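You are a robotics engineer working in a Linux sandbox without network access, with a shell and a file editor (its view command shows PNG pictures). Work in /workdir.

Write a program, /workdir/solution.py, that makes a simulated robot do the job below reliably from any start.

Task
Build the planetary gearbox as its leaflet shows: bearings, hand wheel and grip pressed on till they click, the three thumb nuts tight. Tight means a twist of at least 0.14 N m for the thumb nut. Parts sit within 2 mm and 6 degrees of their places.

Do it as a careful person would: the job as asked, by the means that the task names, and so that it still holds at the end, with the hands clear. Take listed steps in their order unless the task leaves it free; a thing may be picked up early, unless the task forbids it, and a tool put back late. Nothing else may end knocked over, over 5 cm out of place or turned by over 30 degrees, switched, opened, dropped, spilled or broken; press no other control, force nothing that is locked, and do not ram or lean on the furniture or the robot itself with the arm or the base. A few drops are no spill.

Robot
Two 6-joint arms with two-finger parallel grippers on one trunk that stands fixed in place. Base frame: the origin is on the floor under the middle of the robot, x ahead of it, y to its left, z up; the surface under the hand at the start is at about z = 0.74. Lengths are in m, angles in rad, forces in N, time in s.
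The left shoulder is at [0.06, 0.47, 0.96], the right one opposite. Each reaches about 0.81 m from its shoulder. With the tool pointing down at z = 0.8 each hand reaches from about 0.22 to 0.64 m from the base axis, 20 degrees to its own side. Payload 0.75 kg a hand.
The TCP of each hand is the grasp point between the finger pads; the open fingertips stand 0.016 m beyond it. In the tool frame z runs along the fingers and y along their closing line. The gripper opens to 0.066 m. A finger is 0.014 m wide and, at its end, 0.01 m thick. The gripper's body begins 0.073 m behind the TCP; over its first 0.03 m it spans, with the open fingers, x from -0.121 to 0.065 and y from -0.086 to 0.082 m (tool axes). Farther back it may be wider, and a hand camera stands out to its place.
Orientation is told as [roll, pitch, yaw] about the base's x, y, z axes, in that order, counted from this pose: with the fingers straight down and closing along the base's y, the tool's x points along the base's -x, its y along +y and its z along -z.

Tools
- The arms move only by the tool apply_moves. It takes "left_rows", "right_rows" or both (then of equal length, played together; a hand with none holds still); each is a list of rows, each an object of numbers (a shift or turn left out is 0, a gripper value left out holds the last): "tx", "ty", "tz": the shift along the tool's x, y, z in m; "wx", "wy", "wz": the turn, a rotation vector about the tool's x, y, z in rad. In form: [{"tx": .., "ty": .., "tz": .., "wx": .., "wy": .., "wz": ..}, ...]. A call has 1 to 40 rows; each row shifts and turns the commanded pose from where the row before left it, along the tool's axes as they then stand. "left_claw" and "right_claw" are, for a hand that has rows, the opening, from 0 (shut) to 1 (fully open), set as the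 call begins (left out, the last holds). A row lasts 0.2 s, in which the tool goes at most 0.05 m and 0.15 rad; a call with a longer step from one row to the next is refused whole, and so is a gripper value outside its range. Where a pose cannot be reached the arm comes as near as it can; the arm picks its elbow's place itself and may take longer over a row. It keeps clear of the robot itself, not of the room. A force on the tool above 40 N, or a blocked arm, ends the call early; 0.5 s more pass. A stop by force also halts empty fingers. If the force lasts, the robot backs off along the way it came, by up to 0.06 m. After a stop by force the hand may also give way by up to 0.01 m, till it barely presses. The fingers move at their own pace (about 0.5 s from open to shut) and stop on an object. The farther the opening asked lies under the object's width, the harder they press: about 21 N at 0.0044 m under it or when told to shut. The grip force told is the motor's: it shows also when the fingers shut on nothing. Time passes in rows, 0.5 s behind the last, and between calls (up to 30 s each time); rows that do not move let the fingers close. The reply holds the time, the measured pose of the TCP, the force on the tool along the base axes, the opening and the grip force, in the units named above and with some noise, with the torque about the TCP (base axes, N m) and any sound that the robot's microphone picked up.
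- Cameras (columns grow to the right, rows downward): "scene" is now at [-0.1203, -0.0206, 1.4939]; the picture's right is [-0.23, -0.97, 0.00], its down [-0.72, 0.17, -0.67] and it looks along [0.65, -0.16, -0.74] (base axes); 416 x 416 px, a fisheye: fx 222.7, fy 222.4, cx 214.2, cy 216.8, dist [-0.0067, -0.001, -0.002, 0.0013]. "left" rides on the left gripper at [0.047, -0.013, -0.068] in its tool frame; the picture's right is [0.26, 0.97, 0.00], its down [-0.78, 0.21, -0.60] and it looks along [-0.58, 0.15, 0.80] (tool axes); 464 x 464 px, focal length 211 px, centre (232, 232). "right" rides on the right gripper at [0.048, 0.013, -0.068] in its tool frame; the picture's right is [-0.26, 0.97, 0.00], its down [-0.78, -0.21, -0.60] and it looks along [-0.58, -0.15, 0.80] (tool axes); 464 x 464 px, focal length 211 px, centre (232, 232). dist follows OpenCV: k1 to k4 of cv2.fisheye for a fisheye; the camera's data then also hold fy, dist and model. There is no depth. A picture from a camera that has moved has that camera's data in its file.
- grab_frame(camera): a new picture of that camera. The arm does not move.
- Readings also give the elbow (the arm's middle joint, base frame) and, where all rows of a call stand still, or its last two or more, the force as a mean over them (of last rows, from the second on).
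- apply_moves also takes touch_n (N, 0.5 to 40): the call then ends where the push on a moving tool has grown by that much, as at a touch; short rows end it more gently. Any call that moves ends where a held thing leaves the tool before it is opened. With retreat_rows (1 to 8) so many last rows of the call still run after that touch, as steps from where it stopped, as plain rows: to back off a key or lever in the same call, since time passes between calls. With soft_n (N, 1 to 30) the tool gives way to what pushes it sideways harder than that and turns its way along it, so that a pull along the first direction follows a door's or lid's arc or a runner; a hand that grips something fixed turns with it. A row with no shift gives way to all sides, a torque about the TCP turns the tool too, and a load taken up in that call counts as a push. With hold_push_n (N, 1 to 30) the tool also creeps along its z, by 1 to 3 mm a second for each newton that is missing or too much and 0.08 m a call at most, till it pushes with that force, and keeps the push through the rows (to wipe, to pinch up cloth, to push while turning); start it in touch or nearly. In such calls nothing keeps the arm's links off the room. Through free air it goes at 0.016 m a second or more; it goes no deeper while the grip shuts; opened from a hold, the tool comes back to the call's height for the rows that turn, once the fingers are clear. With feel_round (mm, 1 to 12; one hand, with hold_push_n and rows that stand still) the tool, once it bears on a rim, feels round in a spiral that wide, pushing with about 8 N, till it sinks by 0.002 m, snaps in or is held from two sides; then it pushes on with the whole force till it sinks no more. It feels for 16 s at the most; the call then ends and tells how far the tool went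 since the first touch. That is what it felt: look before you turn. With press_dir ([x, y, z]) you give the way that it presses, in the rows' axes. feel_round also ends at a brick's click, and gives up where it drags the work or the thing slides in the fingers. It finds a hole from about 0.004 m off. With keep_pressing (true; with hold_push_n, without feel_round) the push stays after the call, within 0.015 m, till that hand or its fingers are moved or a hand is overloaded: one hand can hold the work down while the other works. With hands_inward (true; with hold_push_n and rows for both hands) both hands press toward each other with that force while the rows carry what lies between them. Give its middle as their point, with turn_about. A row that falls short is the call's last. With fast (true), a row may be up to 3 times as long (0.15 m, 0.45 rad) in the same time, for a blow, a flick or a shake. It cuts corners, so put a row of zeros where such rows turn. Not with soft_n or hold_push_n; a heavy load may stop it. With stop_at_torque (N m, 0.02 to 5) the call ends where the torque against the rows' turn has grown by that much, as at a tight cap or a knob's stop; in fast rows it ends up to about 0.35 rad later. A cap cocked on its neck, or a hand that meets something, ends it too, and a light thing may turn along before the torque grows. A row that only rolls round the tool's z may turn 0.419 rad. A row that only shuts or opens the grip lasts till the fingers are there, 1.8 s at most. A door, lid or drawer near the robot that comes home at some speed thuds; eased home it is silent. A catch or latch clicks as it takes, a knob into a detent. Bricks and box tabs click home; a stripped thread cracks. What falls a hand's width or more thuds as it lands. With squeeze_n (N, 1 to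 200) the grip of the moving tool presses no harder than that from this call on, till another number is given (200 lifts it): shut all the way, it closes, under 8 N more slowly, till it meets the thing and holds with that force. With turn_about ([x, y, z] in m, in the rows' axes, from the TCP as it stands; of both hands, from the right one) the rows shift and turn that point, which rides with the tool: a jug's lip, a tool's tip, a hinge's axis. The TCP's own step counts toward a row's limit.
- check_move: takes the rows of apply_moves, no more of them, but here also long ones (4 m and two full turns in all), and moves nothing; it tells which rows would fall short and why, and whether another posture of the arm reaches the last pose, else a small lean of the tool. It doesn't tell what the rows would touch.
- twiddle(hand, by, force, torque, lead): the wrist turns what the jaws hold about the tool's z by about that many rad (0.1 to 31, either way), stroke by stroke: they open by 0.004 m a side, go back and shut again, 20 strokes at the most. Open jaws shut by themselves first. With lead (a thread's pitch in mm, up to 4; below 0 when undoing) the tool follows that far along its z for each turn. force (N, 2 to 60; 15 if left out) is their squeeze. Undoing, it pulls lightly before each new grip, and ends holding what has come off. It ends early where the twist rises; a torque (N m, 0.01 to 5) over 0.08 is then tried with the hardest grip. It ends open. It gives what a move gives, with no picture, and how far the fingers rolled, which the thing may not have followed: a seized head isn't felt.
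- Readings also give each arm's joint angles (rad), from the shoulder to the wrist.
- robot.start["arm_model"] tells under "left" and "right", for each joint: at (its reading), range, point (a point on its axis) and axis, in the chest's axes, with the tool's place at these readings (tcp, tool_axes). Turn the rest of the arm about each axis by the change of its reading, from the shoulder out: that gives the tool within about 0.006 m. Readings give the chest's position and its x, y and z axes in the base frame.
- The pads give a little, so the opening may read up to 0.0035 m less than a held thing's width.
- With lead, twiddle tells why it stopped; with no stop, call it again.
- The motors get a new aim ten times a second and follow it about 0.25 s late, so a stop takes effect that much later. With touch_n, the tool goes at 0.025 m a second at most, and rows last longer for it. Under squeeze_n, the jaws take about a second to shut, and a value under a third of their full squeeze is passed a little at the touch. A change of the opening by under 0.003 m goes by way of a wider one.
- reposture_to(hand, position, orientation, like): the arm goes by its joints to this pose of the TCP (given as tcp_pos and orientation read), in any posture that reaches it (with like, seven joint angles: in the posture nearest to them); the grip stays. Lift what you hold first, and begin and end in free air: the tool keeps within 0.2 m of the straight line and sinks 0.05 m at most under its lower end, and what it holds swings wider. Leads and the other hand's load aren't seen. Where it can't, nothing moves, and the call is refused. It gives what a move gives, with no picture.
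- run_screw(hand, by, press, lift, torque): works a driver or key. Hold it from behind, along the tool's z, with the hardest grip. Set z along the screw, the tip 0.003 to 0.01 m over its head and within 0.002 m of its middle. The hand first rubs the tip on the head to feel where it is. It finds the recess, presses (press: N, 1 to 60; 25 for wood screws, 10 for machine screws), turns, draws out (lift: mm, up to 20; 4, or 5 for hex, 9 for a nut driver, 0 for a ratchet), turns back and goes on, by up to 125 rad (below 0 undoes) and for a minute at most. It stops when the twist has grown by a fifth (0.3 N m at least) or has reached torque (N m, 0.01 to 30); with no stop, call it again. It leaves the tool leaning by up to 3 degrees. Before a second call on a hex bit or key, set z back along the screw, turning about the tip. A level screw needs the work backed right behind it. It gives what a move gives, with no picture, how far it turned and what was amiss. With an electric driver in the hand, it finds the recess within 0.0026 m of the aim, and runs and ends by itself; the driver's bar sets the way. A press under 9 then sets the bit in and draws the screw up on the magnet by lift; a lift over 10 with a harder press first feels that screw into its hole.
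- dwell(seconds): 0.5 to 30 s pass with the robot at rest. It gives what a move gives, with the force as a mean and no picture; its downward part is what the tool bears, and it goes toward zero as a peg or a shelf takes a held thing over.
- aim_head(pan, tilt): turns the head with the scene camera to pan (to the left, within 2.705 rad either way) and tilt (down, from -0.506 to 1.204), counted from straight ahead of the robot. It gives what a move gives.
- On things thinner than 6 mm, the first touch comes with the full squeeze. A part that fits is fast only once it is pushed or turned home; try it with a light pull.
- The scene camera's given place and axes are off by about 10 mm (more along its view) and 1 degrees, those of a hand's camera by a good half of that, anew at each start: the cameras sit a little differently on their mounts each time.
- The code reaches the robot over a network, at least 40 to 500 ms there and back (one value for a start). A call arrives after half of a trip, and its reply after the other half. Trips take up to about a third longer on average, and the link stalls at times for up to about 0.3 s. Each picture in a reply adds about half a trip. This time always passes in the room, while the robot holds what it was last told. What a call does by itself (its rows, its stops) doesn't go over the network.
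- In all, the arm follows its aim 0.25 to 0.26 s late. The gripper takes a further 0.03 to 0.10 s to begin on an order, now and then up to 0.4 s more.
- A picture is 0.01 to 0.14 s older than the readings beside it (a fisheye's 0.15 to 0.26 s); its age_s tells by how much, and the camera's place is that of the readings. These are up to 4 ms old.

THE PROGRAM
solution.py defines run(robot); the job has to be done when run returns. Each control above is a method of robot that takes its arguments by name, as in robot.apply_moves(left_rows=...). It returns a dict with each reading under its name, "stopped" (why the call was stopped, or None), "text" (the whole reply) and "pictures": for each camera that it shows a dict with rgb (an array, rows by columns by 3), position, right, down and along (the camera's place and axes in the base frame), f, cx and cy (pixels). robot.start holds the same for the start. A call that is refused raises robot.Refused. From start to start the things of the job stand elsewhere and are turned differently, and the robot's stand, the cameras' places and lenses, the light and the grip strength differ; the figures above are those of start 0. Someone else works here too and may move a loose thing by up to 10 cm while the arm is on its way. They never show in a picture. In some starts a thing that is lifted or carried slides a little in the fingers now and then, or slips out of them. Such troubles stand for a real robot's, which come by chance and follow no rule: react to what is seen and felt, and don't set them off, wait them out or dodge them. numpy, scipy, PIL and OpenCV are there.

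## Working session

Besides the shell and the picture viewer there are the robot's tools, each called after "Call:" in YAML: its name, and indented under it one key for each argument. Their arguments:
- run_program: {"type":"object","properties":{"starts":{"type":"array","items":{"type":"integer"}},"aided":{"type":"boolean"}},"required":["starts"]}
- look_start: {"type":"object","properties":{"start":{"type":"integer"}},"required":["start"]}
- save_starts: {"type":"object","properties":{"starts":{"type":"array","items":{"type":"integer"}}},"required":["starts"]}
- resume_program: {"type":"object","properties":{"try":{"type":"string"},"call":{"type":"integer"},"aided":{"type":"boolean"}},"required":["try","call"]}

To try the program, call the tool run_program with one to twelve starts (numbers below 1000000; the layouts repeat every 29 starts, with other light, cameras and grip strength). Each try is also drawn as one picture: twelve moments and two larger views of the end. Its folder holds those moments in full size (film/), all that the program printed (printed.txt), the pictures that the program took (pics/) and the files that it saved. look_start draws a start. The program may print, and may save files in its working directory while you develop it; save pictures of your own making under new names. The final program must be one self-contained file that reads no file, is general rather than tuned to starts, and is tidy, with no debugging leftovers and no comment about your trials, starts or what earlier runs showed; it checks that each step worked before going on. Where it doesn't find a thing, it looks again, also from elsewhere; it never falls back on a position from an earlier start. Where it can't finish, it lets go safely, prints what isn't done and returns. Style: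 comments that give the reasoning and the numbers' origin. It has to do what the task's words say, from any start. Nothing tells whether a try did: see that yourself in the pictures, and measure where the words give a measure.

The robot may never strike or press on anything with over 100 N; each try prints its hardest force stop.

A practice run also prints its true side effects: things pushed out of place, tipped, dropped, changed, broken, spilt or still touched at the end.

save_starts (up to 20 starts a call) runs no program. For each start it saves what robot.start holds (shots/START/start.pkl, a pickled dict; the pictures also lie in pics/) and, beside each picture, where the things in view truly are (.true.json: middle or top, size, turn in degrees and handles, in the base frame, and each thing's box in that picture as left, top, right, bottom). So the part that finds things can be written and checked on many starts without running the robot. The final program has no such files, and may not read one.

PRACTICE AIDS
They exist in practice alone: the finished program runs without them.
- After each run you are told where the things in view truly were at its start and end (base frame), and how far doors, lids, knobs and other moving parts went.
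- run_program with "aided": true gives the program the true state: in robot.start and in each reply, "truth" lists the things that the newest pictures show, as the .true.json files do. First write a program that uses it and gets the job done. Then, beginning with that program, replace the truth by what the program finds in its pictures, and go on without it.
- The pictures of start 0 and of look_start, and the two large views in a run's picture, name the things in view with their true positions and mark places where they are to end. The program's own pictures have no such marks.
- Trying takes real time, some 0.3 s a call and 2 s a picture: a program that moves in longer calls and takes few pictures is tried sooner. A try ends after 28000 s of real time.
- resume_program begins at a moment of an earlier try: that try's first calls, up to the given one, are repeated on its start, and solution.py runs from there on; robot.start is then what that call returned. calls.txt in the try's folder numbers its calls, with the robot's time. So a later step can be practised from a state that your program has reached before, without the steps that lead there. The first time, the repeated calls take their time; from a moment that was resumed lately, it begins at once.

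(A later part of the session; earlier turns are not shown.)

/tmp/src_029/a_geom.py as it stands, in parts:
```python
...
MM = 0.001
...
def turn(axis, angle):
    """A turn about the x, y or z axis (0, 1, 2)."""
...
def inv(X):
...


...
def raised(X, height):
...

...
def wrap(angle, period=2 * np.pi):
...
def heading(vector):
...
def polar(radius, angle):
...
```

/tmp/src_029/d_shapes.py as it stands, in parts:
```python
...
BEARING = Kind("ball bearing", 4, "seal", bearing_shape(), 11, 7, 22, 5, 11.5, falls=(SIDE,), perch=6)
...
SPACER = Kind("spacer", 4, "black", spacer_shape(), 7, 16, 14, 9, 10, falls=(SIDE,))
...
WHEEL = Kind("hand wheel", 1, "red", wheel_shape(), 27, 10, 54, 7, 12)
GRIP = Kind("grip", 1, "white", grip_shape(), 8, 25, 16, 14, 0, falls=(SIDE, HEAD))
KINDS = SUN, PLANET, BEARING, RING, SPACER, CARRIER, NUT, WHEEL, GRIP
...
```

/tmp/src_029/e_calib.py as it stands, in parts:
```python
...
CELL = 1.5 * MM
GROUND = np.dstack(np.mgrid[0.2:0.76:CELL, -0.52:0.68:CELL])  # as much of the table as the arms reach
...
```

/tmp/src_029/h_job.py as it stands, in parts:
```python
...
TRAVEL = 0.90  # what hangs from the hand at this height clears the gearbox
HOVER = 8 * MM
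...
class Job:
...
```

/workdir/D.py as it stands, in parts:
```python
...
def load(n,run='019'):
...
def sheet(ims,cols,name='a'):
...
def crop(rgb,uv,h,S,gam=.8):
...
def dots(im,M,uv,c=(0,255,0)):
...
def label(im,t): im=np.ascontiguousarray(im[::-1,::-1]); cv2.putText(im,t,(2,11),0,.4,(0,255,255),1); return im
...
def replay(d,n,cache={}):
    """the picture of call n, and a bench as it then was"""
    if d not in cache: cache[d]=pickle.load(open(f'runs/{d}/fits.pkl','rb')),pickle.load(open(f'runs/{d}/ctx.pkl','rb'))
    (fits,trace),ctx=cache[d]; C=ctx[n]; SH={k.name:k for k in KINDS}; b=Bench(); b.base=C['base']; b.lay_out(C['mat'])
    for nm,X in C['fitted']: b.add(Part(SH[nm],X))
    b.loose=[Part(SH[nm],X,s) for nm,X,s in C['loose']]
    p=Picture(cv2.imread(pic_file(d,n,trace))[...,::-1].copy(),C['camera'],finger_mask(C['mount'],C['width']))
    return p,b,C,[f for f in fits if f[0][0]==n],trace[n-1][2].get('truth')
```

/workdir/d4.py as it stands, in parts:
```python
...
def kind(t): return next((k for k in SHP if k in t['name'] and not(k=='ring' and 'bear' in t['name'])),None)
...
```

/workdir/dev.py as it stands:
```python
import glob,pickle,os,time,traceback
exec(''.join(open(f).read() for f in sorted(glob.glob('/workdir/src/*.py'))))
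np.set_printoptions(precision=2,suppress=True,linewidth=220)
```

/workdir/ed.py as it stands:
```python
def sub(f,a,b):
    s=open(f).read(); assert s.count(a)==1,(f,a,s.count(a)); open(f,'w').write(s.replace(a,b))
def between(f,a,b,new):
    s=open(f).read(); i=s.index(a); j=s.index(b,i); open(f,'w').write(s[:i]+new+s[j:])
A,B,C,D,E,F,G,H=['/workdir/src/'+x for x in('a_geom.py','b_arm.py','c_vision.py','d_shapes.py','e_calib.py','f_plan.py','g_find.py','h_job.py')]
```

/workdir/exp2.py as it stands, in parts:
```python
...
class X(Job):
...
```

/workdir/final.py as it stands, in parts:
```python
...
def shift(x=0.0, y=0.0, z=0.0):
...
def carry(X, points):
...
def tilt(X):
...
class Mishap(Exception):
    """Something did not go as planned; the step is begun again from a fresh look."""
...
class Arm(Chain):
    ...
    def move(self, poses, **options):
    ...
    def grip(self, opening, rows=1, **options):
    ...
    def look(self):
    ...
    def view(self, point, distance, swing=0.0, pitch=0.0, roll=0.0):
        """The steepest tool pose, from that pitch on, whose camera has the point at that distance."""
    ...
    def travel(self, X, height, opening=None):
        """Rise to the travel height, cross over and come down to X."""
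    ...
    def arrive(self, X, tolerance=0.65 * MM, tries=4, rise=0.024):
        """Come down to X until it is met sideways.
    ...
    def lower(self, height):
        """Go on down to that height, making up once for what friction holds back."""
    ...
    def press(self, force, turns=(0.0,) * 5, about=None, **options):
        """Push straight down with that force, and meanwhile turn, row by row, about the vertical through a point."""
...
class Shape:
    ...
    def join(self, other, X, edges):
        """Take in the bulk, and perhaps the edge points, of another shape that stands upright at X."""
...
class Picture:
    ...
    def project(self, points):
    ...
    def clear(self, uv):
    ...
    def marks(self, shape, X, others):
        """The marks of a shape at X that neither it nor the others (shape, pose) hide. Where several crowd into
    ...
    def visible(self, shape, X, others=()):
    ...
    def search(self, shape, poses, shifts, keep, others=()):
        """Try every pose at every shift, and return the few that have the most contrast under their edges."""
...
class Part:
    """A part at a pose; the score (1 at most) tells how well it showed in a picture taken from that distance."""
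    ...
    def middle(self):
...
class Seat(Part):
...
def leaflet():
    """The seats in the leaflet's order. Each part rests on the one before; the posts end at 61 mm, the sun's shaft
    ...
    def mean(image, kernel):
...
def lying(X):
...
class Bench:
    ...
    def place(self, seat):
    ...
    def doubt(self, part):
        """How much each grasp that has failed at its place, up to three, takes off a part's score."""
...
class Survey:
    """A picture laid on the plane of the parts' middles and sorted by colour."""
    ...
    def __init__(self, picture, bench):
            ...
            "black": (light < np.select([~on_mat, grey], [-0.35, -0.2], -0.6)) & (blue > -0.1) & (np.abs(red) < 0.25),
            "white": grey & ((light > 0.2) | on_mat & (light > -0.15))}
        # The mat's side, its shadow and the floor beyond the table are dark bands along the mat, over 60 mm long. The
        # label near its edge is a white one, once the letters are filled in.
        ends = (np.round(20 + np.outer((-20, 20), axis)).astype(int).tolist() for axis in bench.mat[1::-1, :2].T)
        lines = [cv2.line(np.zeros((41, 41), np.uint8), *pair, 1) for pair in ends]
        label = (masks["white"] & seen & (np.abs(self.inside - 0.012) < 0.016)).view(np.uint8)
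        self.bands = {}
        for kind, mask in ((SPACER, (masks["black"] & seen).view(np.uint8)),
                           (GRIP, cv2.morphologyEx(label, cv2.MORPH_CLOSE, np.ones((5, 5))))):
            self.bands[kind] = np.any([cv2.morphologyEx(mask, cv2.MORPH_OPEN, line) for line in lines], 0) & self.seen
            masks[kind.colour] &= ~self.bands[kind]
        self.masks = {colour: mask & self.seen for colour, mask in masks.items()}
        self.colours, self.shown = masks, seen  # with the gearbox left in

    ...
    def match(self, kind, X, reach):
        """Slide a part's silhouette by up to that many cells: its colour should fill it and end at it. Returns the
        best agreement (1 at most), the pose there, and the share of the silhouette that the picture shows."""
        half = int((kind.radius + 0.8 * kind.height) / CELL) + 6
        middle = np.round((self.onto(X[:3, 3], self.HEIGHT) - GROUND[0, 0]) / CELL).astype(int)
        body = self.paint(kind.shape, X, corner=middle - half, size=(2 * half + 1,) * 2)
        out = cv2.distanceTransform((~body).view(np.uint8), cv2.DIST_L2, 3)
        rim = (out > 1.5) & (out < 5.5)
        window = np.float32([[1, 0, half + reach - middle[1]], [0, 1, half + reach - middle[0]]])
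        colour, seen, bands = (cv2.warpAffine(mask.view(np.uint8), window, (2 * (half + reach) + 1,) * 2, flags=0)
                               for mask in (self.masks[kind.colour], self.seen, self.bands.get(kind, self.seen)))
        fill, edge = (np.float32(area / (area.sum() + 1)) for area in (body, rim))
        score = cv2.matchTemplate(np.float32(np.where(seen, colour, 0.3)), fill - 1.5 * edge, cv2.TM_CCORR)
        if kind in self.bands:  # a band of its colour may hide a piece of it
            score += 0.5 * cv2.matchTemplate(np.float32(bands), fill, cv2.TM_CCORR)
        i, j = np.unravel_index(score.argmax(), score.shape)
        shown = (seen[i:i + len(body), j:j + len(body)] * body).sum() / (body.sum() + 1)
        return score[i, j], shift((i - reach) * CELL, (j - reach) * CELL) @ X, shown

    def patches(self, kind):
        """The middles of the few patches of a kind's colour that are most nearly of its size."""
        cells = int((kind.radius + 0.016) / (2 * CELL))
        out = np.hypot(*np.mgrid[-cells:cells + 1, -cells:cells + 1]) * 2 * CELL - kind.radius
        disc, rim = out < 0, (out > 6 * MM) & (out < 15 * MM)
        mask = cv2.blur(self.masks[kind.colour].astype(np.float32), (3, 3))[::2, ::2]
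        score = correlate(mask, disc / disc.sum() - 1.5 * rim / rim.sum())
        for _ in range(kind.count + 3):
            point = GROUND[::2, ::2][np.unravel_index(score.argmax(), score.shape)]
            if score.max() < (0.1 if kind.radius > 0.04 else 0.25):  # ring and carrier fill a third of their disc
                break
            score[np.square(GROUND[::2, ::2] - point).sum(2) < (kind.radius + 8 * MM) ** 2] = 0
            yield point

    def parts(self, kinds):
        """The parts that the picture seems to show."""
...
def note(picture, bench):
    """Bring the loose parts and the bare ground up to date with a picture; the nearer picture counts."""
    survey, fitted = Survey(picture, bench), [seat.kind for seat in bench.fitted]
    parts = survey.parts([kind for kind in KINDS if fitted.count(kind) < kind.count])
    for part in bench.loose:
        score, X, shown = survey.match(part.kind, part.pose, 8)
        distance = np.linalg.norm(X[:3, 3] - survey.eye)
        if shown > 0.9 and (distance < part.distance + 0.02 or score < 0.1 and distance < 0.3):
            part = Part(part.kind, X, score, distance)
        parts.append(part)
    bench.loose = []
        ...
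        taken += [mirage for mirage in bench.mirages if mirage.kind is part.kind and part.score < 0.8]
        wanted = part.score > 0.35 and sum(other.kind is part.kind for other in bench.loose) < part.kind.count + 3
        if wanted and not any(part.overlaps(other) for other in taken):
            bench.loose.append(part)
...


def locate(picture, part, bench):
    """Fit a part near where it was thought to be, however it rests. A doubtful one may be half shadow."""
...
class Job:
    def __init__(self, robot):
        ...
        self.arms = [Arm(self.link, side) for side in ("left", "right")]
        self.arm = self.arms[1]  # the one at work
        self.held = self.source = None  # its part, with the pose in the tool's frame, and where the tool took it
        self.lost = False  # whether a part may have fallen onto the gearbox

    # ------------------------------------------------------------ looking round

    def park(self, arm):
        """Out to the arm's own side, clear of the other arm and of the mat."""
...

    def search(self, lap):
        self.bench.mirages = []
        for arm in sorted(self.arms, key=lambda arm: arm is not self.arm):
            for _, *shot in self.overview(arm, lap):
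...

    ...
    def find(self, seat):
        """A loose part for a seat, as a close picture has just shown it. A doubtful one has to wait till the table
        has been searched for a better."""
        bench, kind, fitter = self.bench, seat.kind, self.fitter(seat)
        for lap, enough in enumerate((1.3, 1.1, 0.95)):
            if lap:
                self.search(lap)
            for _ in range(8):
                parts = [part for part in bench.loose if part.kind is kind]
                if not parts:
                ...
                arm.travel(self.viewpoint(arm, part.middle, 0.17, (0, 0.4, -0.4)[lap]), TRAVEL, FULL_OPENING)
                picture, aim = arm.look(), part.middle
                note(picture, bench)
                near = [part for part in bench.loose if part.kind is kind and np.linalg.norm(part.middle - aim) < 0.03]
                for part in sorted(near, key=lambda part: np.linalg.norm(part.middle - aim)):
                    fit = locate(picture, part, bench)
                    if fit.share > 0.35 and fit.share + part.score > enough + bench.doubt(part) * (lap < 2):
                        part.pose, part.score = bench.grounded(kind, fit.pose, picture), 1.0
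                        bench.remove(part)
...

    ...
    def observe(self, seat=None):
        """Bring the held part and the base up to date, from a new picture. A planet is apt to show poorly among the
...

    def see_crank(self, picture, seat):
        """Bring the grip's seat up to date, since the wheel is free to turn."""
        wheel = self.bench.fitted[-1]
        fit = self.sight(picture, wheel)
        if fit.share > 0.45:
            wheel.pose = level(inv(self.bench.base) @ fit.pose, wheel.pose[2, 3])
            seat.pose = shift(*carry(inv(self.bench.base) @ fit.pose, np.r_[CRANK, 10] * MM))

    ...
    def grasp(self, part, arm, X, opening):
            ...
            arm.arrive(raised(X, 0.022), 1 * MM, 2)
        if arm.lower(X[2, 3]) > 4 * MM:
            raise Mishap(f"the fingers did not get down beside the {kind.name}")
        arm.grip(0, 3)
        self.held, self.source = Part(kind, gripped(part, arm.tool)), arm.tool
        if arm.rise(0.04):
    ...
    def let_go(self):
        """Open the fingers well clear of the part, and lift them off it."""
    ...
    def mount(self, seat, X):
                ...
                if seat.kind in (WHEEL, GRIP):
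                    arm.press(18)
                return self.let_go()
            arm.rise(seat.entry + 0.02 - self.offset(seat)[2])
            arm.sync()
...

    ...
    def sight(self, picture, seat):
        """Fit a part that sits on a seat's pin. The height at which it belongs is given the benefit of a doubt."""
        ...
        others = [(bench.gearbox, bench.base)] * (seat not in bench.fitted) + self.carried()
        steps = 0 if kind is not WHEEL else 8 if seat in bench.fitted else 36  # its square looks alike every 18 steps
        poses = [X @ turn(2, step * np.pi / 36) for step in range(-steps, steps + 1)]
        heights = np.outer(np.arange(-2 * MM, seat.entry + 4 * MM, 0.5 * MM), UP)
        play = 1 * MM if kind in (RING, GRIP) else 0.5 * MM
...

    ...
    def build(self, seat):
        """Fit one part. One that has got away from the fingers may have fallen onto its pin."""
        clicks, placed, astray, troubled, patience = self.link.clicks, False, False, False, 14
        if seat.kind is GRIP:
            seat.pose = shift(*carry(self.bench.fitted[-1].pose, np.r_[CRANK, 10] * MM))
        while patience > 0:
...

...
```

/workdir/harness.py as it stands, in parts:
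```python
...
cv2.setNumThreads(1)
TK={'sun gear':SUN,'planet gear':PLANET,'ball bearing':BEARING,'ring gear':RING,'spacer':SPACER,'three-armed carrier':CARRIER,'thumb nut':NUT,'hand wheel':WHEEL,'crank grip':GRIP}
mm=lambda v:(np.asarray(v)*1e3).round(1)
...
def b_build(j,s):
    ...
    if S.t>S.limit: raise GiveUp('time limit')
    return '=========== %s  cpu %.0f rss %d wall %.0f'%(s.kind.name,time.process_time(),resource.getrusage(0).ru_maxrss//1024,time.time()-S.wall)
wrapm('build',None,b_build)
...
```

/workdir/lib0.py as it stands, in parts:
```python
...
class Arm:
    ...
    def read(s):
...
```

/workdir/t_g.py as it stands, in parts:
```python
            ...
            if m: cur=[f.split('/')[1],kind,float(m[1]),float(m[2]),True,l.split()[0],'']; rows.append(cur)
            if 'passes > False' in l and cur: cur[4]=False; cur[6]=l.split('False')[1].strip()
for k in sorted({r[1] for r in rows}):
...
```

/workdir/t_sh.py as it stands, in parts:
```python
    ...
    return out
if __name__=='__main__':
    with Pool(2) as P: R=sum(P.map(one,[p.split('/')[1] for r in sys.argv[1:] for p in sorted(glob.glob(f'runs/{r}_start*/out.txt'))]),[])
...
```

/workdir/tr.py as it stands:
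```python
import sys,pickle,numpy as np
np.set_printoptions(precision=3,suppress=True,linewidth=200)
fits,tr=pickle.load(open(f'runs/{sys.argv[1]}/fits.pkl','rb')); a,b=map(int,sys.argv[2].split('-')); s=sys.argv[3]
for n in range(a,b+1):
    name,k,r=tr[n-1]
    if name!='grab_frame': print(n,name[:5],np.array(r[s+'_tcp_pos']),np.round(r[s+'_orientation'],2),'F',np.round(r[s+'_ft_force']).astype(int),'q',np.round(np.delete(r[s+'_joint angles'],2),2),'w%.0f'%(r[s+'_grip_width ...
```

```bash
cd /workdir && python3 - <<'EOF'
from ed import *
sub(G,'''        for kind, mask in ((SPACER, (masks["black"] & seen).view(np.uint8)),
                           (GRIP, cv2.morphologyEx(label, cv2.MORPH_CLOSE, np.ones((5, 5))))):
            self.bands[kind] = np.any([cv2.morphologyEx(mask, cv2.MORPH_OPEN, line) for line in lines], 0) & self.seen
            masks[kind.colour] &= ~self.bands[kind]
''','''        for colour, mask in (("black", (masks["black"] & seen).view(np.uint8)),
                             ("white", cv2.morphologyEx(label, cv2.MORPH_CLOSE, np.ones((5, 5))))):
            self.bands[colour] = self.seen & np.any([cv2.morphologyEx(mask, cv2.MORPH_OPEN, line) for line in lines], 0)
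            masks[colour] &= ~self.bands[colour]
''')
sub(G,'''        colour, seen, bands = (cv2.warpAffine(mask.view(np.uint8), window, (2 * (half + reach) + 1,) * 2, flags=0)
                               for mask in (self.masks[kind.colour], self.seen, self.bands.get(kind, self.seen)))
''','''        colour, seen, bands = (cv2.warpAffine(mask.view(np.uint8), window, (2 * (half + reach) + 1,) * 2, flags=0)
                               for mask in (self.masks[kind.colour], self.seen, self.bands.get(kind.colour, self.seen)))
''')
sub(G,"        if kind in self.bands:  #","        if kind.colour in self.bands:  #")
sub(G,'''        return score[i, j], shift((i - reach) * CELL, (j - reach) * CELL) @ X, shown
''','''        drawn = carry(inv(self.bench.mat), X[:3, 3])[0] > 0.2  # from there on, the leaflet's drawings mimic parts
        return score[i, j] - 0.2 * drawn, shift((i - reach) * CELL, (j - reach) * CELL) @ X, shown
''')
sub(G,'''        for _ in range(kind.count + 3):
            point = GROUND''','''        for peg in self.bench.pegs * (kind is not BEARING):  # a bare peg looks much like the grip
            score[np.square(GROUND[::2, ::2] - peg[:2]).sum(2) < 0.015 ** 2] = 0
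        for _ in range(kind.count + 3):
            point = GROUND''')
EOF
cat > t_nt.py <<'EOF'
"""what Survey says of a kind in the pictures of a call range"""
from D import *
from multiprocessing import Pool
def one(a):
    d,n,name,at=a; cv2.setNumThreads(1); p,b,C,F,T=replay(d,n); k={k.name:k for k in KINDS}[name]
    if name=='grip': b.pegs=[np.array([.411,y,.75]) for y in (-.122,-.178,-.234,-.289)]
    if not p.clear(p.project(np.r_[at,.755]))  : return None
    P=Survey(p,b).parts([k]); r=[q for q in P if np.hypot(*(q.middle[:2]-at))<.03]
    return n,round(float(np.linalg.norm(p.camera[:3,3]-np.r_[at,.755])),2),[(round(float(q.score),2),round(np.degrees(tilt(q.pose)))) for q in r],[round(float(q.score),2) for q in P if q not in r and q.score>.25]
if __name__=='__main__':
  for d,lo,hi,name,at in (('214',70,195,'sun gear',(.285,.438)),('218',70,140,'sun gear',(.288,.537)),('219',1040,1200,'grip',(.614,-.12))):
    d='029_start'+d; ctx=pickle.load(open(f'runs/{d}/ctx.pkl','rb')); tr=pickle.load(open(f'runs/{d}/fits.pkl','rb'))[1]
    with Pool(2) as P: print(d,[r for r in P.map(one,[(d,n,name,np.array(at)) for n in ctx if lo<=n<=hi]) if r])
EOF
python3 t_nt.py 2>&1 | tail -5; sed -n 70,100p harness.py; cat exp2.py | head -30
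```

```text
029_start214 [(73, 0.17, [(0.48, 0)], [])]
029_start218 [(73, 0.17, [(0.6, 0)], [])]
029_start219 [(1043, 0.32, [(0.52, 90)], [0.52, 0.28]), (1047, 0.34, [(0.44, 90)], [0.39]), (1051, 0.15, [(0.55, 0)], []), (1059, 0.12, [(0.53, 0)], [0.45]), (1063, 0.18, [(0.49, 90)], [0.29]), (1127, 0.32, [(0.48, 90)], [0.4]), (1131, 0.28, [(0.51, 90)], [0.31, 0.49]), (1135, 0.17, [(0.53, 90)], []), (1139, 0.15, [(0.79, 0)], [0.28]), (1141, 0.12, [(0.74, 0)], [0.43, 0.5]), (1144, 0.12, [(0.76, 0)], [0.44, 0.54, 0.25]), (1146, 0.12, [(0.75, 0)], [0.43, 0.44]), (1150, 0.14, [(0.36, 41)], [0.38]), (1158, 0.38, [], []), (1163, 0.38, [], []), (1165, 0.37, [], [0.25]), (1180, 0.43, [], [])]
    a=j.arm; T=a.link.reply[a.side+'_ft_torque'][2]; Fz=a.link.reply[a.side+'_ft_force'][2]
    if not tag.startswith('stroke'): a.look()
    log(tag,'z%.1f'%((a.tool[2,3]-MAT)*1e3),'q5 %.2f'%a.joints[5],'w%.1f'%(a.width*1e3),'Tz',T,'Fz',Fz,true(NUT,a.tool[:3,3]),[(*mm(t['centre'][:2]).astype(int).tolist(),t['yaw']) for t in S.truth or [] if t['name']=='gearbox base'])
Job.probe=probe
_init=Job.__init__
def init(j,robot): S.job=j; _init(j,robot)
Job.__init__=init
def dump(): pickle.dump((S.fits,S.trace),open('fits.pkl','wb')); pickle.dump(S.ctx,open('ctx.pkl','wb'))
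def main(robot,seats=None):
    st=dict(robot.start); st['pictures']={k:{a:b for a,b in v.items() if a!='rgb'} for k,v in st['pictures'].items()}; pickle.dump(st,open('start.pkl','wb'))
    sys.stdout=open('out.txt','w',buffering=1)
    if seats: dev.leaflet=seats
    try: dev.run(robot)
    except Exception: print(traceback.format_exc()[-1500:])
    log('end cpu %.0f wall %.0f'%(time.process_time(),time.time()-S.wall)); dump(); sys.stdout=sys.__stdout__
from dev import *
import sys
class LogLink(Link):
    def __init__(s,robot): super().__init__(robot); s.n=0; s.truth=robot.start.get('truth'); s.shots=[]; s.trace=[]; s.tag=''
    def call(s,name,**k):
        r=super().call(name,**k); s.n+=1
        if r.get('truth'): s.truth=r['truth']
        s.trace.append((name,k,{a:b for a,b in r.items() if a not in('pictures','truth','arm_model')}))
        extra=[l for l in r['text'].split('\n') if not l.startswith(('left_','right_','time','chest','head','stops so','left joints','right joints'))]
        if name!='grab_frame' and (r['stopped'] or extra): print('  [%d]'%s.n,name,r['stopped'],extra)
        return r
TK={'sun gear':SUN,'planet gear':PLANET,'ball bearing':BEARING,'ring gear':RING,'spacer':SPACER,'three-armed carrier':CARRIER,'thumb nut':NUT,'hand wheel':WHEEL,'crank grip':GRIP}
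def tpose(t):
    k=TK[t['name']]; X=shift(*t['centre'][:2],t['centre'][2]-t['size'][2]/2)@turn(2,np.radians(t['yaw']))
    return X@turn(2,np.pi/2)@shift(x=-.0094) if k is CARRIER else X
mm=lambda v:(np.asarray(v)*1e3).round(1)
_look=Arm.look
def look(a):
    p=_look(a); j=a.link.job; a.link.shots.append(dict(tag=a.link.tag,n=a.link.n,side=a.side,rgb=p.rgb,camera=p.camera,mount=a.mount,tool=a.tool,width=a.width,truth=a.link.truth,q=a.joints,B=j.bench.base,held=j.held and (j.held.kind.name,j.held.pose),fitted=[(q.kind.name,q.pose) for q in j.bench.fitted])); return p
Arm.look=look
class X(Job):
    def __init__(s,robot,state):
        st=pickle.load(open(state,'rb')); s.link=LogLink(robot); s.link.job=s; s.link.n=st['n']; s.arms=[]; s.bench=b=Bench(); s.arm=s.held=None
        for d in st['arms']:
            a=Arm.__new__(Arm); a.__dict__.update(d); a.link=s.link; s.arms.append(a)
        s.L,s.R=s.arms; by={k.name:k for k in TK.values()}
        if 'vars' in st:
            b.base=st['vars']['B']; b.mat=shift(.434,.092,MAT)@turn(2,np.radians(1)); L=leaflet()
            for seat in sum(L[:3],[]): b.add(seat)
            b.loose=[Part(TK[t['name']],tpose(t)) for t in st['vars']['T'] if t['name'] in TK and np.linalg.norm(t['centre'][:2]-b.base[:2,3])>.07]
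```

```bash
cd /workdir && python3 lg.py 029_start219 1036-1332 full 2>&1 | cut -c1-130 | grep -v "^the\|^Stop" | head -42
```

```text
1039 locate [ 410.6 -178.1 745.1] t0 sh0.44 sc0.55
1043 locate [ 410.3 -233.6 745.4] t0 sh0.46 sc0.55
1047 locate [ 410.2 -290. 744.9] t0 sh0.48 sc0.60
1051 locate [ 616.9 -119.6 740.2] t0 sh0.70 sc0.55
1063 search
1127 locate [ 411.4 -235.3 744.8] t0 sh0.45 sc0.56
1135 locate [ 612.9 -121.7 743.1] t4 sh0.60 sc0.51
1135 plan right lean0.40 z19.0
1139 see_loose [ 612.1 -121.3 738.9] t5 sh0.55
1141 see_loose [ 613. -118.5 738.7] t7 sh0.54
1144 see_loose [ 613.2 -119.5 741.5] t7 sh0.56
1146 see_loose [ 613.2 -119.6 742.3] t7 sh0.50
1150 see_held [-4.1 0.1 27.8] t4.8 f30.5 sh0.55 w14.9
1155 see_held [-3.7 0.1 28. ] t1.0 f124.0 sh0.49
1155 see_base [ 1. -0.3 0.2] 7.1 sh0.86
1155 sight [-0.9 0.1 2.1] t1.7 y78 sh0.96
1158 see_held [-3.2 0. 27.8] t0.8 f101.3 sh0.49
1163 see_held [-3.1 -0. 28. ] t1.4 f103.3 sh0.50
1163 line_up [ 0.2 -0.9 21.1] lean0.48 q2 1.04
1165 see_held [-3.1 -0. 28.3] t2.1 f88.1 sh0.57
1165 passes True gate12 [ 0.2 -0.4 5.7] F-1.3
1172 see_base [-1.4 0. -1.4] -0.9 sh0.50
1172 sight [-0.5 0.3 -1.2] t0.5 y34 sh0.11
1176 sight [ 0.7 0.2 -0.8] t0.7 y34 sh0.16
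1180 see_base [ 0.7 0.2 -0.8] 1.0 sh0.48
1180 sight [0.1 0.4 1.9] t1.4 y35 sh0.18
1184 see_base [-0.5 -0.1 0. ] -0.7 sh0.53
1191 tamp 10 N felt -24.1
1195 see_base [-0.4 -0.2 -0. ] -0.6 sh0.48
1195 sight [ 0.4 0. -0.6] t1.1 y34 sh0.09
1199 see_base [0.1 0.2 0.5] -0.2 sh0.43
1199 sight [-0.3 0.3 -1.1] t0.9 y34 sh0.11
1203 see_base [ 0.7 0.4 -0.7] 1.1 sh0.50
1203 sight [0.3 0.5 1.6] t1.4 y35 sh0.18
1207 see_base [-0.1 -0.3 1.1] -5.7 sh0.70
1219 locate [ 410.6 -177.8 746. ] t0 sh0.42 sc0.56
1227 locate [ 410.9 -122.7 744.9] t0 sh0.43 sc0.50
1239 search
1303 locate [ 411.1 -235. 745. ] t0 sh0.47 sc0.60
1307 locate [ 412.2 -123.5 745.4] t0 sh0.44 sc0.53
1311 locate [ 679.5 -118.2 748.1] t90 sh0.39 sc0.66
1315 locate [ 411.6 -179. 745.7] t0 sh0.45 sc0.55
```

```bash
cd /workdir && python3 tr.py 029_start219 1162-1172 right 2>&1 | cut -c1-120; grep -n "heard" runs/029_start219/out.txt | tail -5; python3 - <<'EOF'
from D import *
ims=[]; d='029_start219'
for n,h in ((1150,90),(1163,90),(1165,90),(1172,200),(1176,200),(1207,230)):
    p,b,C,F,T=replay(d,n); SH={k.name:k for k in KINDS}; G=[f for f in F if f[1]!='base'] or F; _,tag,cam,name,X,share=G[-1]
    uv=p.project(carry(X,p.visible(SH.get(name,GRIP).shape,X)[0])); im,M=crop(p.rgb,uv.mean(0) if h<200 else np.array([232,200]),h,480); dots(im,M,uv[::2])
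    ims.append(label(im,f'{n} {share:.2f}'))
sheet(ims,3)
EOF
```

```text
1162 apply [0.349 0.03  0.878] [-0.02  0.48 -1.01] F [3 4 6] q [0.89 0.78 1.04 0.5  1.22 1.74] w14  [ 0.22 -0.27  1.13]
1164 apply [0.349 0.03  0.863] [-0.03  0.48 -1.01] F [2 1 5] q [0.89 0.8  1.05 0.5  1.19 1.73] w14  [ 0.22 -0.27  1.12]
1166 apply [0.35  0.036 0.857] [ 0.    0.51 -1.  ] F [ 4  4 18] q [0.89 0.81 1.07 0.53 1.14 1.7 ] w14  [ 0.22 -0.27  1.1
1167 apply [0.351 0.035 0.856] [ 0.    0.51 -1.  ] F [2 2 0] q [0.89 0.81 1.07 0.53 1.14 1.7 ] w30  [ 0.22 -0.27  1.12]
1168 apply [0.349 0.033 0.88 ] [-0.01  0.51 -1.01] F [-1 -2 -8] q [0.89 0.78 1.04 0.52 1.2  1.73] w30  [ 0.22 -0.27  1.1
1169 apply [0.349 0.04  0.908] [ 0.02 -0.32  1.04] F [13 22 -1] q [ 1.05  0.65  1.13  0.02  1.03 -0.01] w30  [ 0.18 -0.2
1170 repos [0.348 0.039 0.919] [ 0.01 -0.31  1.05] F [ 0 -1 -8] q [ 1.05  0.65  1.11  0.02  1.07 -0.01] w30  [ 0.17 -0.2
1171 apply [0.349 0.039 0.92 ] [ 0.01 -0.32  1.05] F [ 1 -2 -8] q [ 1.05  0.65  1.11  0.01  1.07 -0.01] w66  [ 0.17 -0.2
84: 267  484.1   !  ['heard: snap']
101: 320  579.3   !  ['heard: snap']
116: 366  657.3   !  ['heard: snap']
215: 646 1158.1   !  ['heard: snap']
301:1019 1894.9   !  ['heard: snap']
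```

View /workdir/v/a.png

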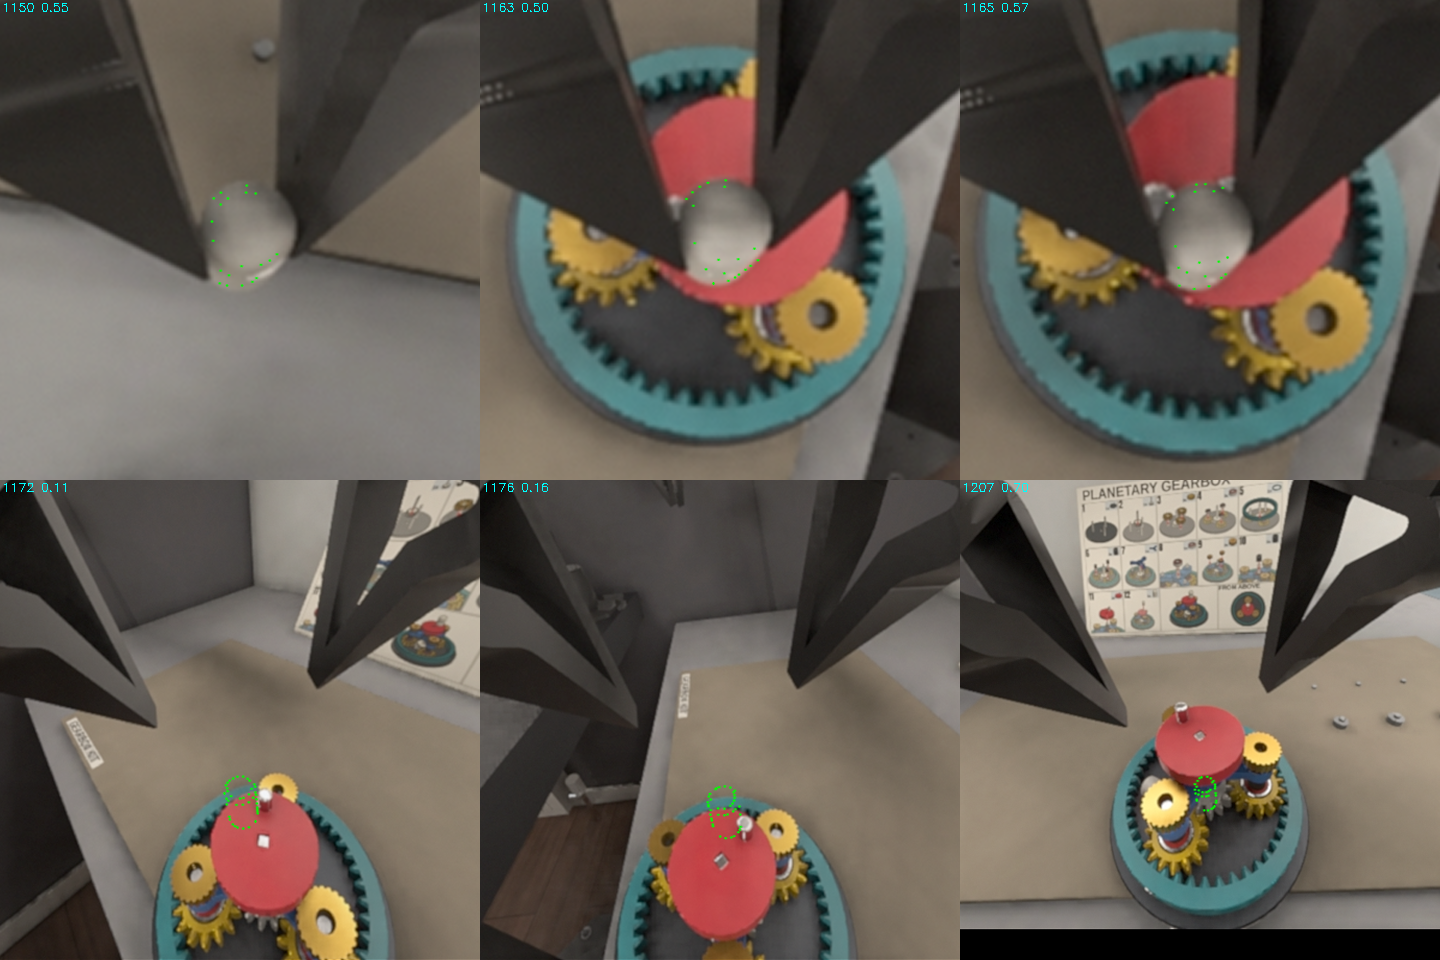

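```bash
cd /workdir && python3 - <<'EOF'
from D import *
import re
ims=[]; d='029_start219'
p,b,C,F,T=replay(d,1155); W=[f for f in F if f[1]=='sight'][0][4]; B0=[f for f in F if f[1]=='base'][0][4]
for n in (1155,1158,1163,1165):
    p,b,C,F,T=replay(d,n); B=[f for f in F if f[1]=='base'][0][4]; X=B@inv(B0)@W
    uv=p.project(carry(X,p.visible(WHEEL.shape,X)[0])); im,M=crop(p.rgb,p.project(carry(X,np.array([.009,0,.012]))),60,460); dots(im,M,uv)
    h=[f for f in F if f[1]=='held'][0][4]; dots(im,M,p.project(carry(h,GRIP.shape.marks[:,0]))[::2],(0,0,255))
    ims.append(label(im,f'{n}'))
sheet(ims,4)
for kind in ('grip','hand wheel'):
  res=[]
  for f in sorted(glob.glob('runs/02[589]_start*/out.txt')):
    t=open(f).read().split('=========== '+kind)
    if len(t)<2: continue
    s=''
    for l in t[1].split('=========')[0].split('\n'):
        s+= 'P' if 'passes > True' in l else 'x' if 'passes > False' in l else 'c' if 'snap' in l else 'T' if 'tamp >' in l else ''
    res.append(s)
  print(kind,res)
EOF
```

```text
grip ['Pc', 'Pc', 'Pc', 'Pc', 'Pc', 'Pc', 'xPc', 'Pc', 'Pc', 'Pc', 'Pc', 'Pc', 'Pc', 'Pc', 'Pc', 'Pc', 'Pc', 'xxxxxPc', 'Pc', 'Pc', 'xxPc', 'Pc', 'xPc', 'Pc', 'Pc', 'Pc', 'Pc', 'PT', 'xPc', 'Pc', 'Pc']
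hand wheel ['cP', 'cP', 'cP', 'cP', 'cP', 'cP', 'cP', 'cP', 'cP', 'cP', 'cP', 'cP', 'cP', 'Pc', 'cP', 'cP', 'cP', 'cP', 'cP', 'cP', 'cP', 'Pc', 'cP', 'Pc', 'Pc', 'cP', 'cP', 'cP', 'cP', 'PcT', 'cP']
```

View /workdir/v/a.png

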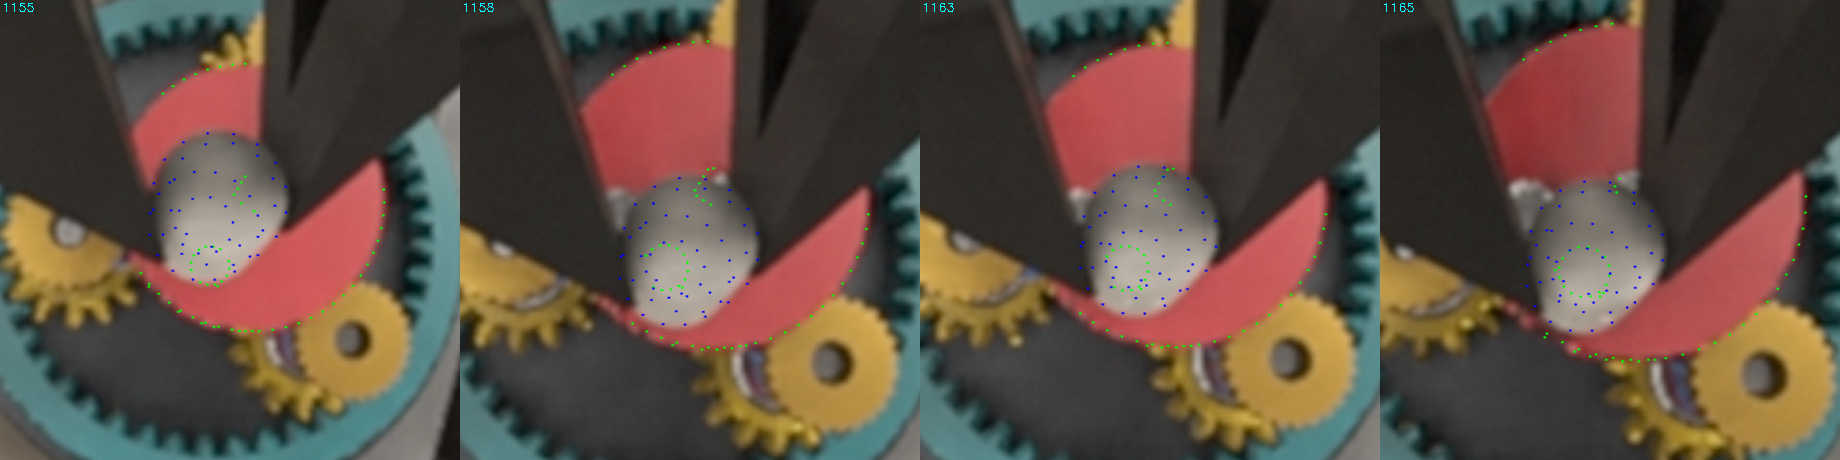

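```bash
cd /workdir && python3 - <<'EOF'
from ed import *
sub(H,'''    def see_crank(self, picture, seat):
        """Bring the grip's seat up to date, since the wheel is free to turn."""
        wheel = self.bench.fitted[-1]
        fit = self.sight(picture, wheel)
        if fit.share > 0.45:
''','''    def see_crank(self, seat, X):
        """Bring the grip's seat up to date, since the wheel is free to turn. The hand steps back from X, where the
        grip can hide the pin, and the picture counts only if it tells the wheel's yaw to a degree."""
        self.arm.move([shift(*polar(-0.025, heading(X[:, 0]))) @ X])
        wheel = self.bench.fitted[-1]
        fit = self.sight(self.observe(), wheel)
        if fit.share > 0.45 and fit.information[2, 2] > np.radians(1) ** -2:
''')
sub(H,'''        arm = self.arm
        arm.travel(raised(X, seat.entry + HOVER + 0.024), max(TRAVEL, X[2, 3] + seat.entry + 0.02))
        for attempt, twist in enumerate((0, 0.4, -0.6, 0.4, -0.6)):
            picture = self.observe()
            if seat.kind is GRIP:
                self.see_crank(picture, seat)
''','''        arm, above, clicks = self.arm, seat.entry + HOVER + 0.024, self.link.clicks
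        arm.travel(raised(X, above), max(TRAVEL, X[2, 3] + seat.entry + 0.02))
        for attempt, twist in enumerate((0, 0.4, -0.6, 0.4, -0.6)):
            if seat.kind is GRIP:
                self.see_crank(seat, raised(X, above))
            else:
                self.observe()
''')
sub(H,'''                    arm.press(18)
                return self.let_go()
''','''                    arm.press(18 + 2 * attempt)
                if seat.kind is not GRIP or self.link.clicks > clicks:  # a silent grip may be beside its pin
                    return self.let_go()
''')
sub(H,'''        steps = 0 if kind is not WHEEL else 8 if seat in bench.fitted else 36  # its square looks alike every 18 steps
        poses = [X @ turn(2, step * np.pi / 36) for step in range(-steps, steps + 1)]
''','''        steps = 36 * (kind is WHEEL)
        poses = [X @ turn(2, step * np.pi / 36) for step in range(-steps, steps + 1)]
''')
sub(H,'''        if arm.lower(X[2, 3]) > 4 * MM:
            raise Mishap(f"the fingers did not get down beside the {kind.name}")
        arm.grip(0, 3)
''','''        left = arm.lower(X[2, 3])
        if lying(part.pose) and np.hypot(*(X - arm.tool)[:2, 3]) > 2.5 * MM:  # pinched by one end, it would shoot off
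            arm.arrive(raised(X, 3 * MM), 1.5 * MM, 3)
            left = arm.lower(X[2, 3])
        if left > 4 * MM:
            raise Mishap(f"the fingers did not get down beside the {kind.name}")
        if lying(part.pose):  # under 8 N the fingers shut slowly, and roll it gently into their middle
            arm.grip(0, 3, squeeze_n=7)
        arm.grip(0, 3, squeeze_n=200)
''')
sub(H,'''        """A loose part for a seat, as a close picture has just shown it. A doubtful one has to wait till the table
        has been searched for a better."""
''','''        """A loose part for a seat, as a close picture has just shown it. A doubtful one has to wait till the table
        has been searched for a better. Colour tells little of a white part on the grey table, so clear round edges
        count the more; straight ones, as of a lying part, are also found on the label."""
''')
sub(H,'''                picture, aim = arm.look(), part.middle
                note(picture, bench)
                near = [part for part in bench.loose if part.kind is kind and np.linalg.norm(part.middle - aim) < 0.03]
                for part in sorted(near, key=lambda part: np.linalg.norm(part.middle - aim)):
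                    fit = locate(picture, part, bench)
                    if fit.share > 0.35 and fit.share + part.score > enough + bench.doubt(part) * (lap < 2):
''','''                picture, aim, unseen = arm.look(), part.middle, Part(kind, part.pose, 0.3)
                note(picture, bench)
                near = [part for part in bench.loose if part.kind is kind and np.linalg.norm(part.middle - aim) < 0.03]
                for part in sorted(near, key=lambda part: np.linalg.norm(part.middle - aim)) or [unseen]:
                    fit = locate(picture, part, bench)
                    bonus = -0.15 * (part.score < 0.5) if lying(fit.pose) else 0.3 * (fit.share > 0.55)
                    if fit.share > 0.35 and fit.share + part.score + bonus > enough + bench.doubt(part) * (lap < 2):
''')
sub(H,'''    def search(self, lap):
        self.bench.mirages = []
''','''    def search(self, lap):
        self.searches, self.bench.mirages = self.searches + 1, []
''')
sub(H,'''            if lap:
                self.search(lap)
''','''            if lap and self.searches >= 4:
                break
            if lap:
                self.search(lap)
''')
sub(H,'''        self.lost = False  # whether a part may have fallen onto the gearbox
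''','''        self.lost = False  # whether a part may have fallen onto the gearbox
        self.searches = 0  # how often the table has been searched for the part that is due
''')
sub(H,'''self.link.clicks, False, False, False, 14
''','''self.link.clicks, False, False, False, 14
        self.searches = 0
''')
sub(G,"wanted = part.score > 0.35 and","wanted = part.score > 0.3 and")
EOF
awk 'length>120' src/*.py
cat > t_ck.py <<'EOF'
from D import *
from multiprocessing import Pool
def one(d):
    cv2.setNumThreads(1); fits,tr=pickle.load(open(f'runs/{d}/fits.pkl','rb')); ctx=pickle.load(open(f'runs/{d}/ctx.pkl','rb')); out=[]
    for f in fits:
        n=f[0][0]
        if f[1]=='sight' and f[3]=='hand wheel' and n in ctx and ctx[n]['held']:
            p,b,C,F,T=replay(d,n); b.base=[g for g in F if g[1]=='base'][-1][4]; j=Job.__new__(Job); j.bench=b; j.arm=type('A',(),dict(tool=C['tool']))(); j.held=Part(GRIP,C['held'][1])
            s=leaflet()[-2]; s.pose=b.fitted[-1].pose; b.fitted[-1]=s; g=j.sight(p,s)
            out.append('%s:%d i%.0fk d%.0f p%.0f'%(d[9:],n,g.information[2,2]/1e3,np.degrees(wrap(heading(g.pose[:,0])-heading(f[4][:,0]))),np.degrees(wrap(heading(g.pose[:,0])-heading(b.place(s)[:,0])))))
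    return out
if __name__=='__main__':
    with Pool(2) as P: print(' | '.join(sum(P.map(one,[p.split('/')[1] for p in sorted(glob.glob('runs/02[89]_start*/out.txt'))]),[])))
EOF
time python3 t_ck.py; grep -n "def polar" -A4 src/a_geom.py; grep -n "def wrap" -A3 src/a_geom.py
```

```text
200:1597 i22k d0 p-1 | 201:1344 i25k d1 p1 | 202:1111 i28k d-0 p-0 | 203:1107 i19k d0 p2 | 204:1013 i23k d-1 p1 | 205:1371 i22k d2 p3 | 206:2176 i17k d0 p-1 | 207:1260 i25k d0 p1 | 207:1267 i24k d1 p1 | 207:1273 i27k d-2 p1 | 207:1281 i29k d-0 p-1 | 207:1287 i25k d1 p1 | 207:1322 i20k d0 p0 | 208:1195 i16k d-0 p0 | 209:1179 i14k d-0 p0 | 211:1057 i15k d0 p-1 | 211:1070 i11k d0 p-0 | 211:1078 i14k d1 p2 | 212:1075 i18k d2 p2 | 213:1127 i23k d0 p-1 | 213:1133 i23k d-0 p-0 | 215:1103 i22k d-0 p-0 | 216:1212 i22k d-1 p-2 | 217:1296 i22k d0 p-0 | 218:1517 i8k d0 p-2 | 219:1155 i4k d0 p31 | 221:1230 i15k d0 p-2 | 221:1239 i18k d0 p0 | 222:1110 i19k d1 p-0 | 223:1089 i17k d-0 p2
88:def polar(radius, angle):
89-    return np.stack([radius * np.cos(angle), radius * np.sin(angle)], -1)
90-
91-
92-def tilt(X):
80:def wrap(angle, period=2 * np.pi):
81-    return (angle + period / 2) % period - period / 2
82-
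83-
real	0m8.340s
user	0m13.057s
sys	0m0.831s
```

```bash
cd /workdir && python3 - <<'EOF'
from ed import *
sub(H,"the wheel's yaw to a degree.","the wheel's yaw to 0.7 degrees.")
sub(H,"np.radians(1) ** -2","np.radians(0.7) ** -2")
EOF
awk 'length>120' src/*.py; cat mock3.py
```

```text
"""dry run of the planning and motion logic with the vision stubbed out"""
import sys,json
from dev import *
import dev
src=open('mock2.py').read(); exec(src[src.index('class Mock'):src.index("k=sys.argv[1]")].replace('np.linalg.norm(w)<=.15','np.linalg.norm(w)<=(.15 if len(r)>1 else .419)'))
TK={'sun gear':SUN,'planet gear':PLANET,'ball bearing':BEARING,'ring gear':RING,'spacer':SPACER,'three-armed carrier':CARRIER,'thumb nut':NUT,'hand wheel':WHEEL,'crank grip':GRIP}
mm=lambda v:(np.asarray(v)*1e3).round(); rng=np.random.default_rng(0); out=[]
def bearings(j,lap):
    T=[]
    for t in pickle.load(open(f'runs/019_start{k_}/log.pkl','rb'))[2]:
        if not any(u['name']==t['name'] and np.linalg.norm(np.subtract(u['centre'],t['centre']))<.005 for u in T): T.append(t)
    b=j.bench; g=lambda n:[t for t in T if t['name']==n][0]; t=g('gearbox base'); b.base=shift(*t['centre'][:2],MAT)@turn(2,np.radians(t['yaw']+90))
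    t=g('gearbox kit board'); b.lay_out(shift(*t['centre'][:2],MAT)@turn(2,np.radians(t['yaw']+90))); b.clutter[:]=False; j.arm=j.arms[0]
    for t in T:
        if t['name'] in TK:
            k=TK[t['name']]; o=b.outward(k,np.array(t['centre'])); y=o if o is not None and 3<t['tilt']<60 else rng.uniform(0,6.28)
            X=shift(*t['centre'])@turn(2,y)@turn(1,np.radians(t['tilt']))@shift(z=-t['size'][2]/2); b.loose.append(Part(k,b.settle(k,X)))
    for k in KINDS:
        for _ in range(k.count-sum(p.kind is k for p in b.loose)): b.loose.append(Part(k,shift(*b.spots(k,j.arms[1])[0][1])))
Job.take_bearings=bearings; dev.note=lambda *a:None; dev.locate=lambda p,part,b:Fit(part.pose,0,1,1); Arm.look=lambda a:None; Arm.drag=lambda a,q:0*q
Job.see_crank=Job.see_held=Job.see_base=Job.see_loose=Job.probe=lambda *a,**k:Fit(0,0,1,1); Bench.grounded=lambda b,k,X,p:X
def sight(j,p,s): j.link.clicks+=getattr(s,'n',0); s.n=1; return Fit(j.bench.place(s),0,1,1)
Job.sight=sight; Job.twist=lambda j,a:(j.arm.roll(a),1)[1]
_plan=Job.plan
def plan(j,p,s):
    c=time.process_time()
    try: a,X,w=_plan(j,p,s)
    except Mishap:
        b=j.bench; print(p.kind.name,carry(inv(b.mat),p.middle),p.pose[:3,2],'near',[(q.kind.name,mm(q.middle-p.middle)) for q in b.loose if np.linalg.norm(q.middle-p.middle)<.07],[[len(b.grasps(a,p,x,True)) for x in PITCHES[1::3]] for a in j.arms]); raise
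    c=time.process_time()-c; out.append('%s%s%s%s%s%s'%(p.kind.name[-4:],'/t%d'%np.degrees(tilt(p.pose)) if tilt(p.pose)>.1 else '',a.side[0].upper(),'%.2f'%lean(X) if lean(X)>.01 else '','(%.0fs)'%c if c>2 else '','!%.0f'%(j.bench.trespass(X)*1e3) if j.bench.trespass(X)>.005 else '')); return a,X,w
Job.plan=plan; _sd=Job.set_down
def sd(j,s):
    _sd(j,s); p=j.bench.loose[-1]; t=tilt(p.pose); out[-1]+='>%.2f,%.2f t%d'%(*p.pose[:2,3],np.degrees(t))
    if min(t,np.pi-t)<.4: p.pose=level(p.pose,MAT)
Job.set_down=sd; _dr=Bench.drawing
def dr(b,a):
    w=_dr(b,a); out.append('draw%d,%d'%tuple(mm(w[:2]))); return w
Bench.drawing=dr; _st=Job.stance
def st(j,p,pad,o,part=None):
    a,X=_st(j,p,pad,o,part)
    if part and part.kind is NUT: out.append('N%.2f/%.2f'%(lean(X),a.inverse(X)[2]))
    return a,X
Job.stance=st
if os.environ.get('X'): exec(os.environ['X'])
for k_ in sys.argv[1:]:
    k=k_; m=Mock(k); rng=np.random.default_rng(int(k)+int(os.environ.get('SEED',0))); out.clear(); c=time.process_time()
    try: dev.run(m)
    except Exception: print(traceback.format_exc()[-600:]); break
    print(k,'t%.0f cpu%.0f'%(m.t,time.process_time()-c),' '.join(o for o in out if len(o)>5))
```

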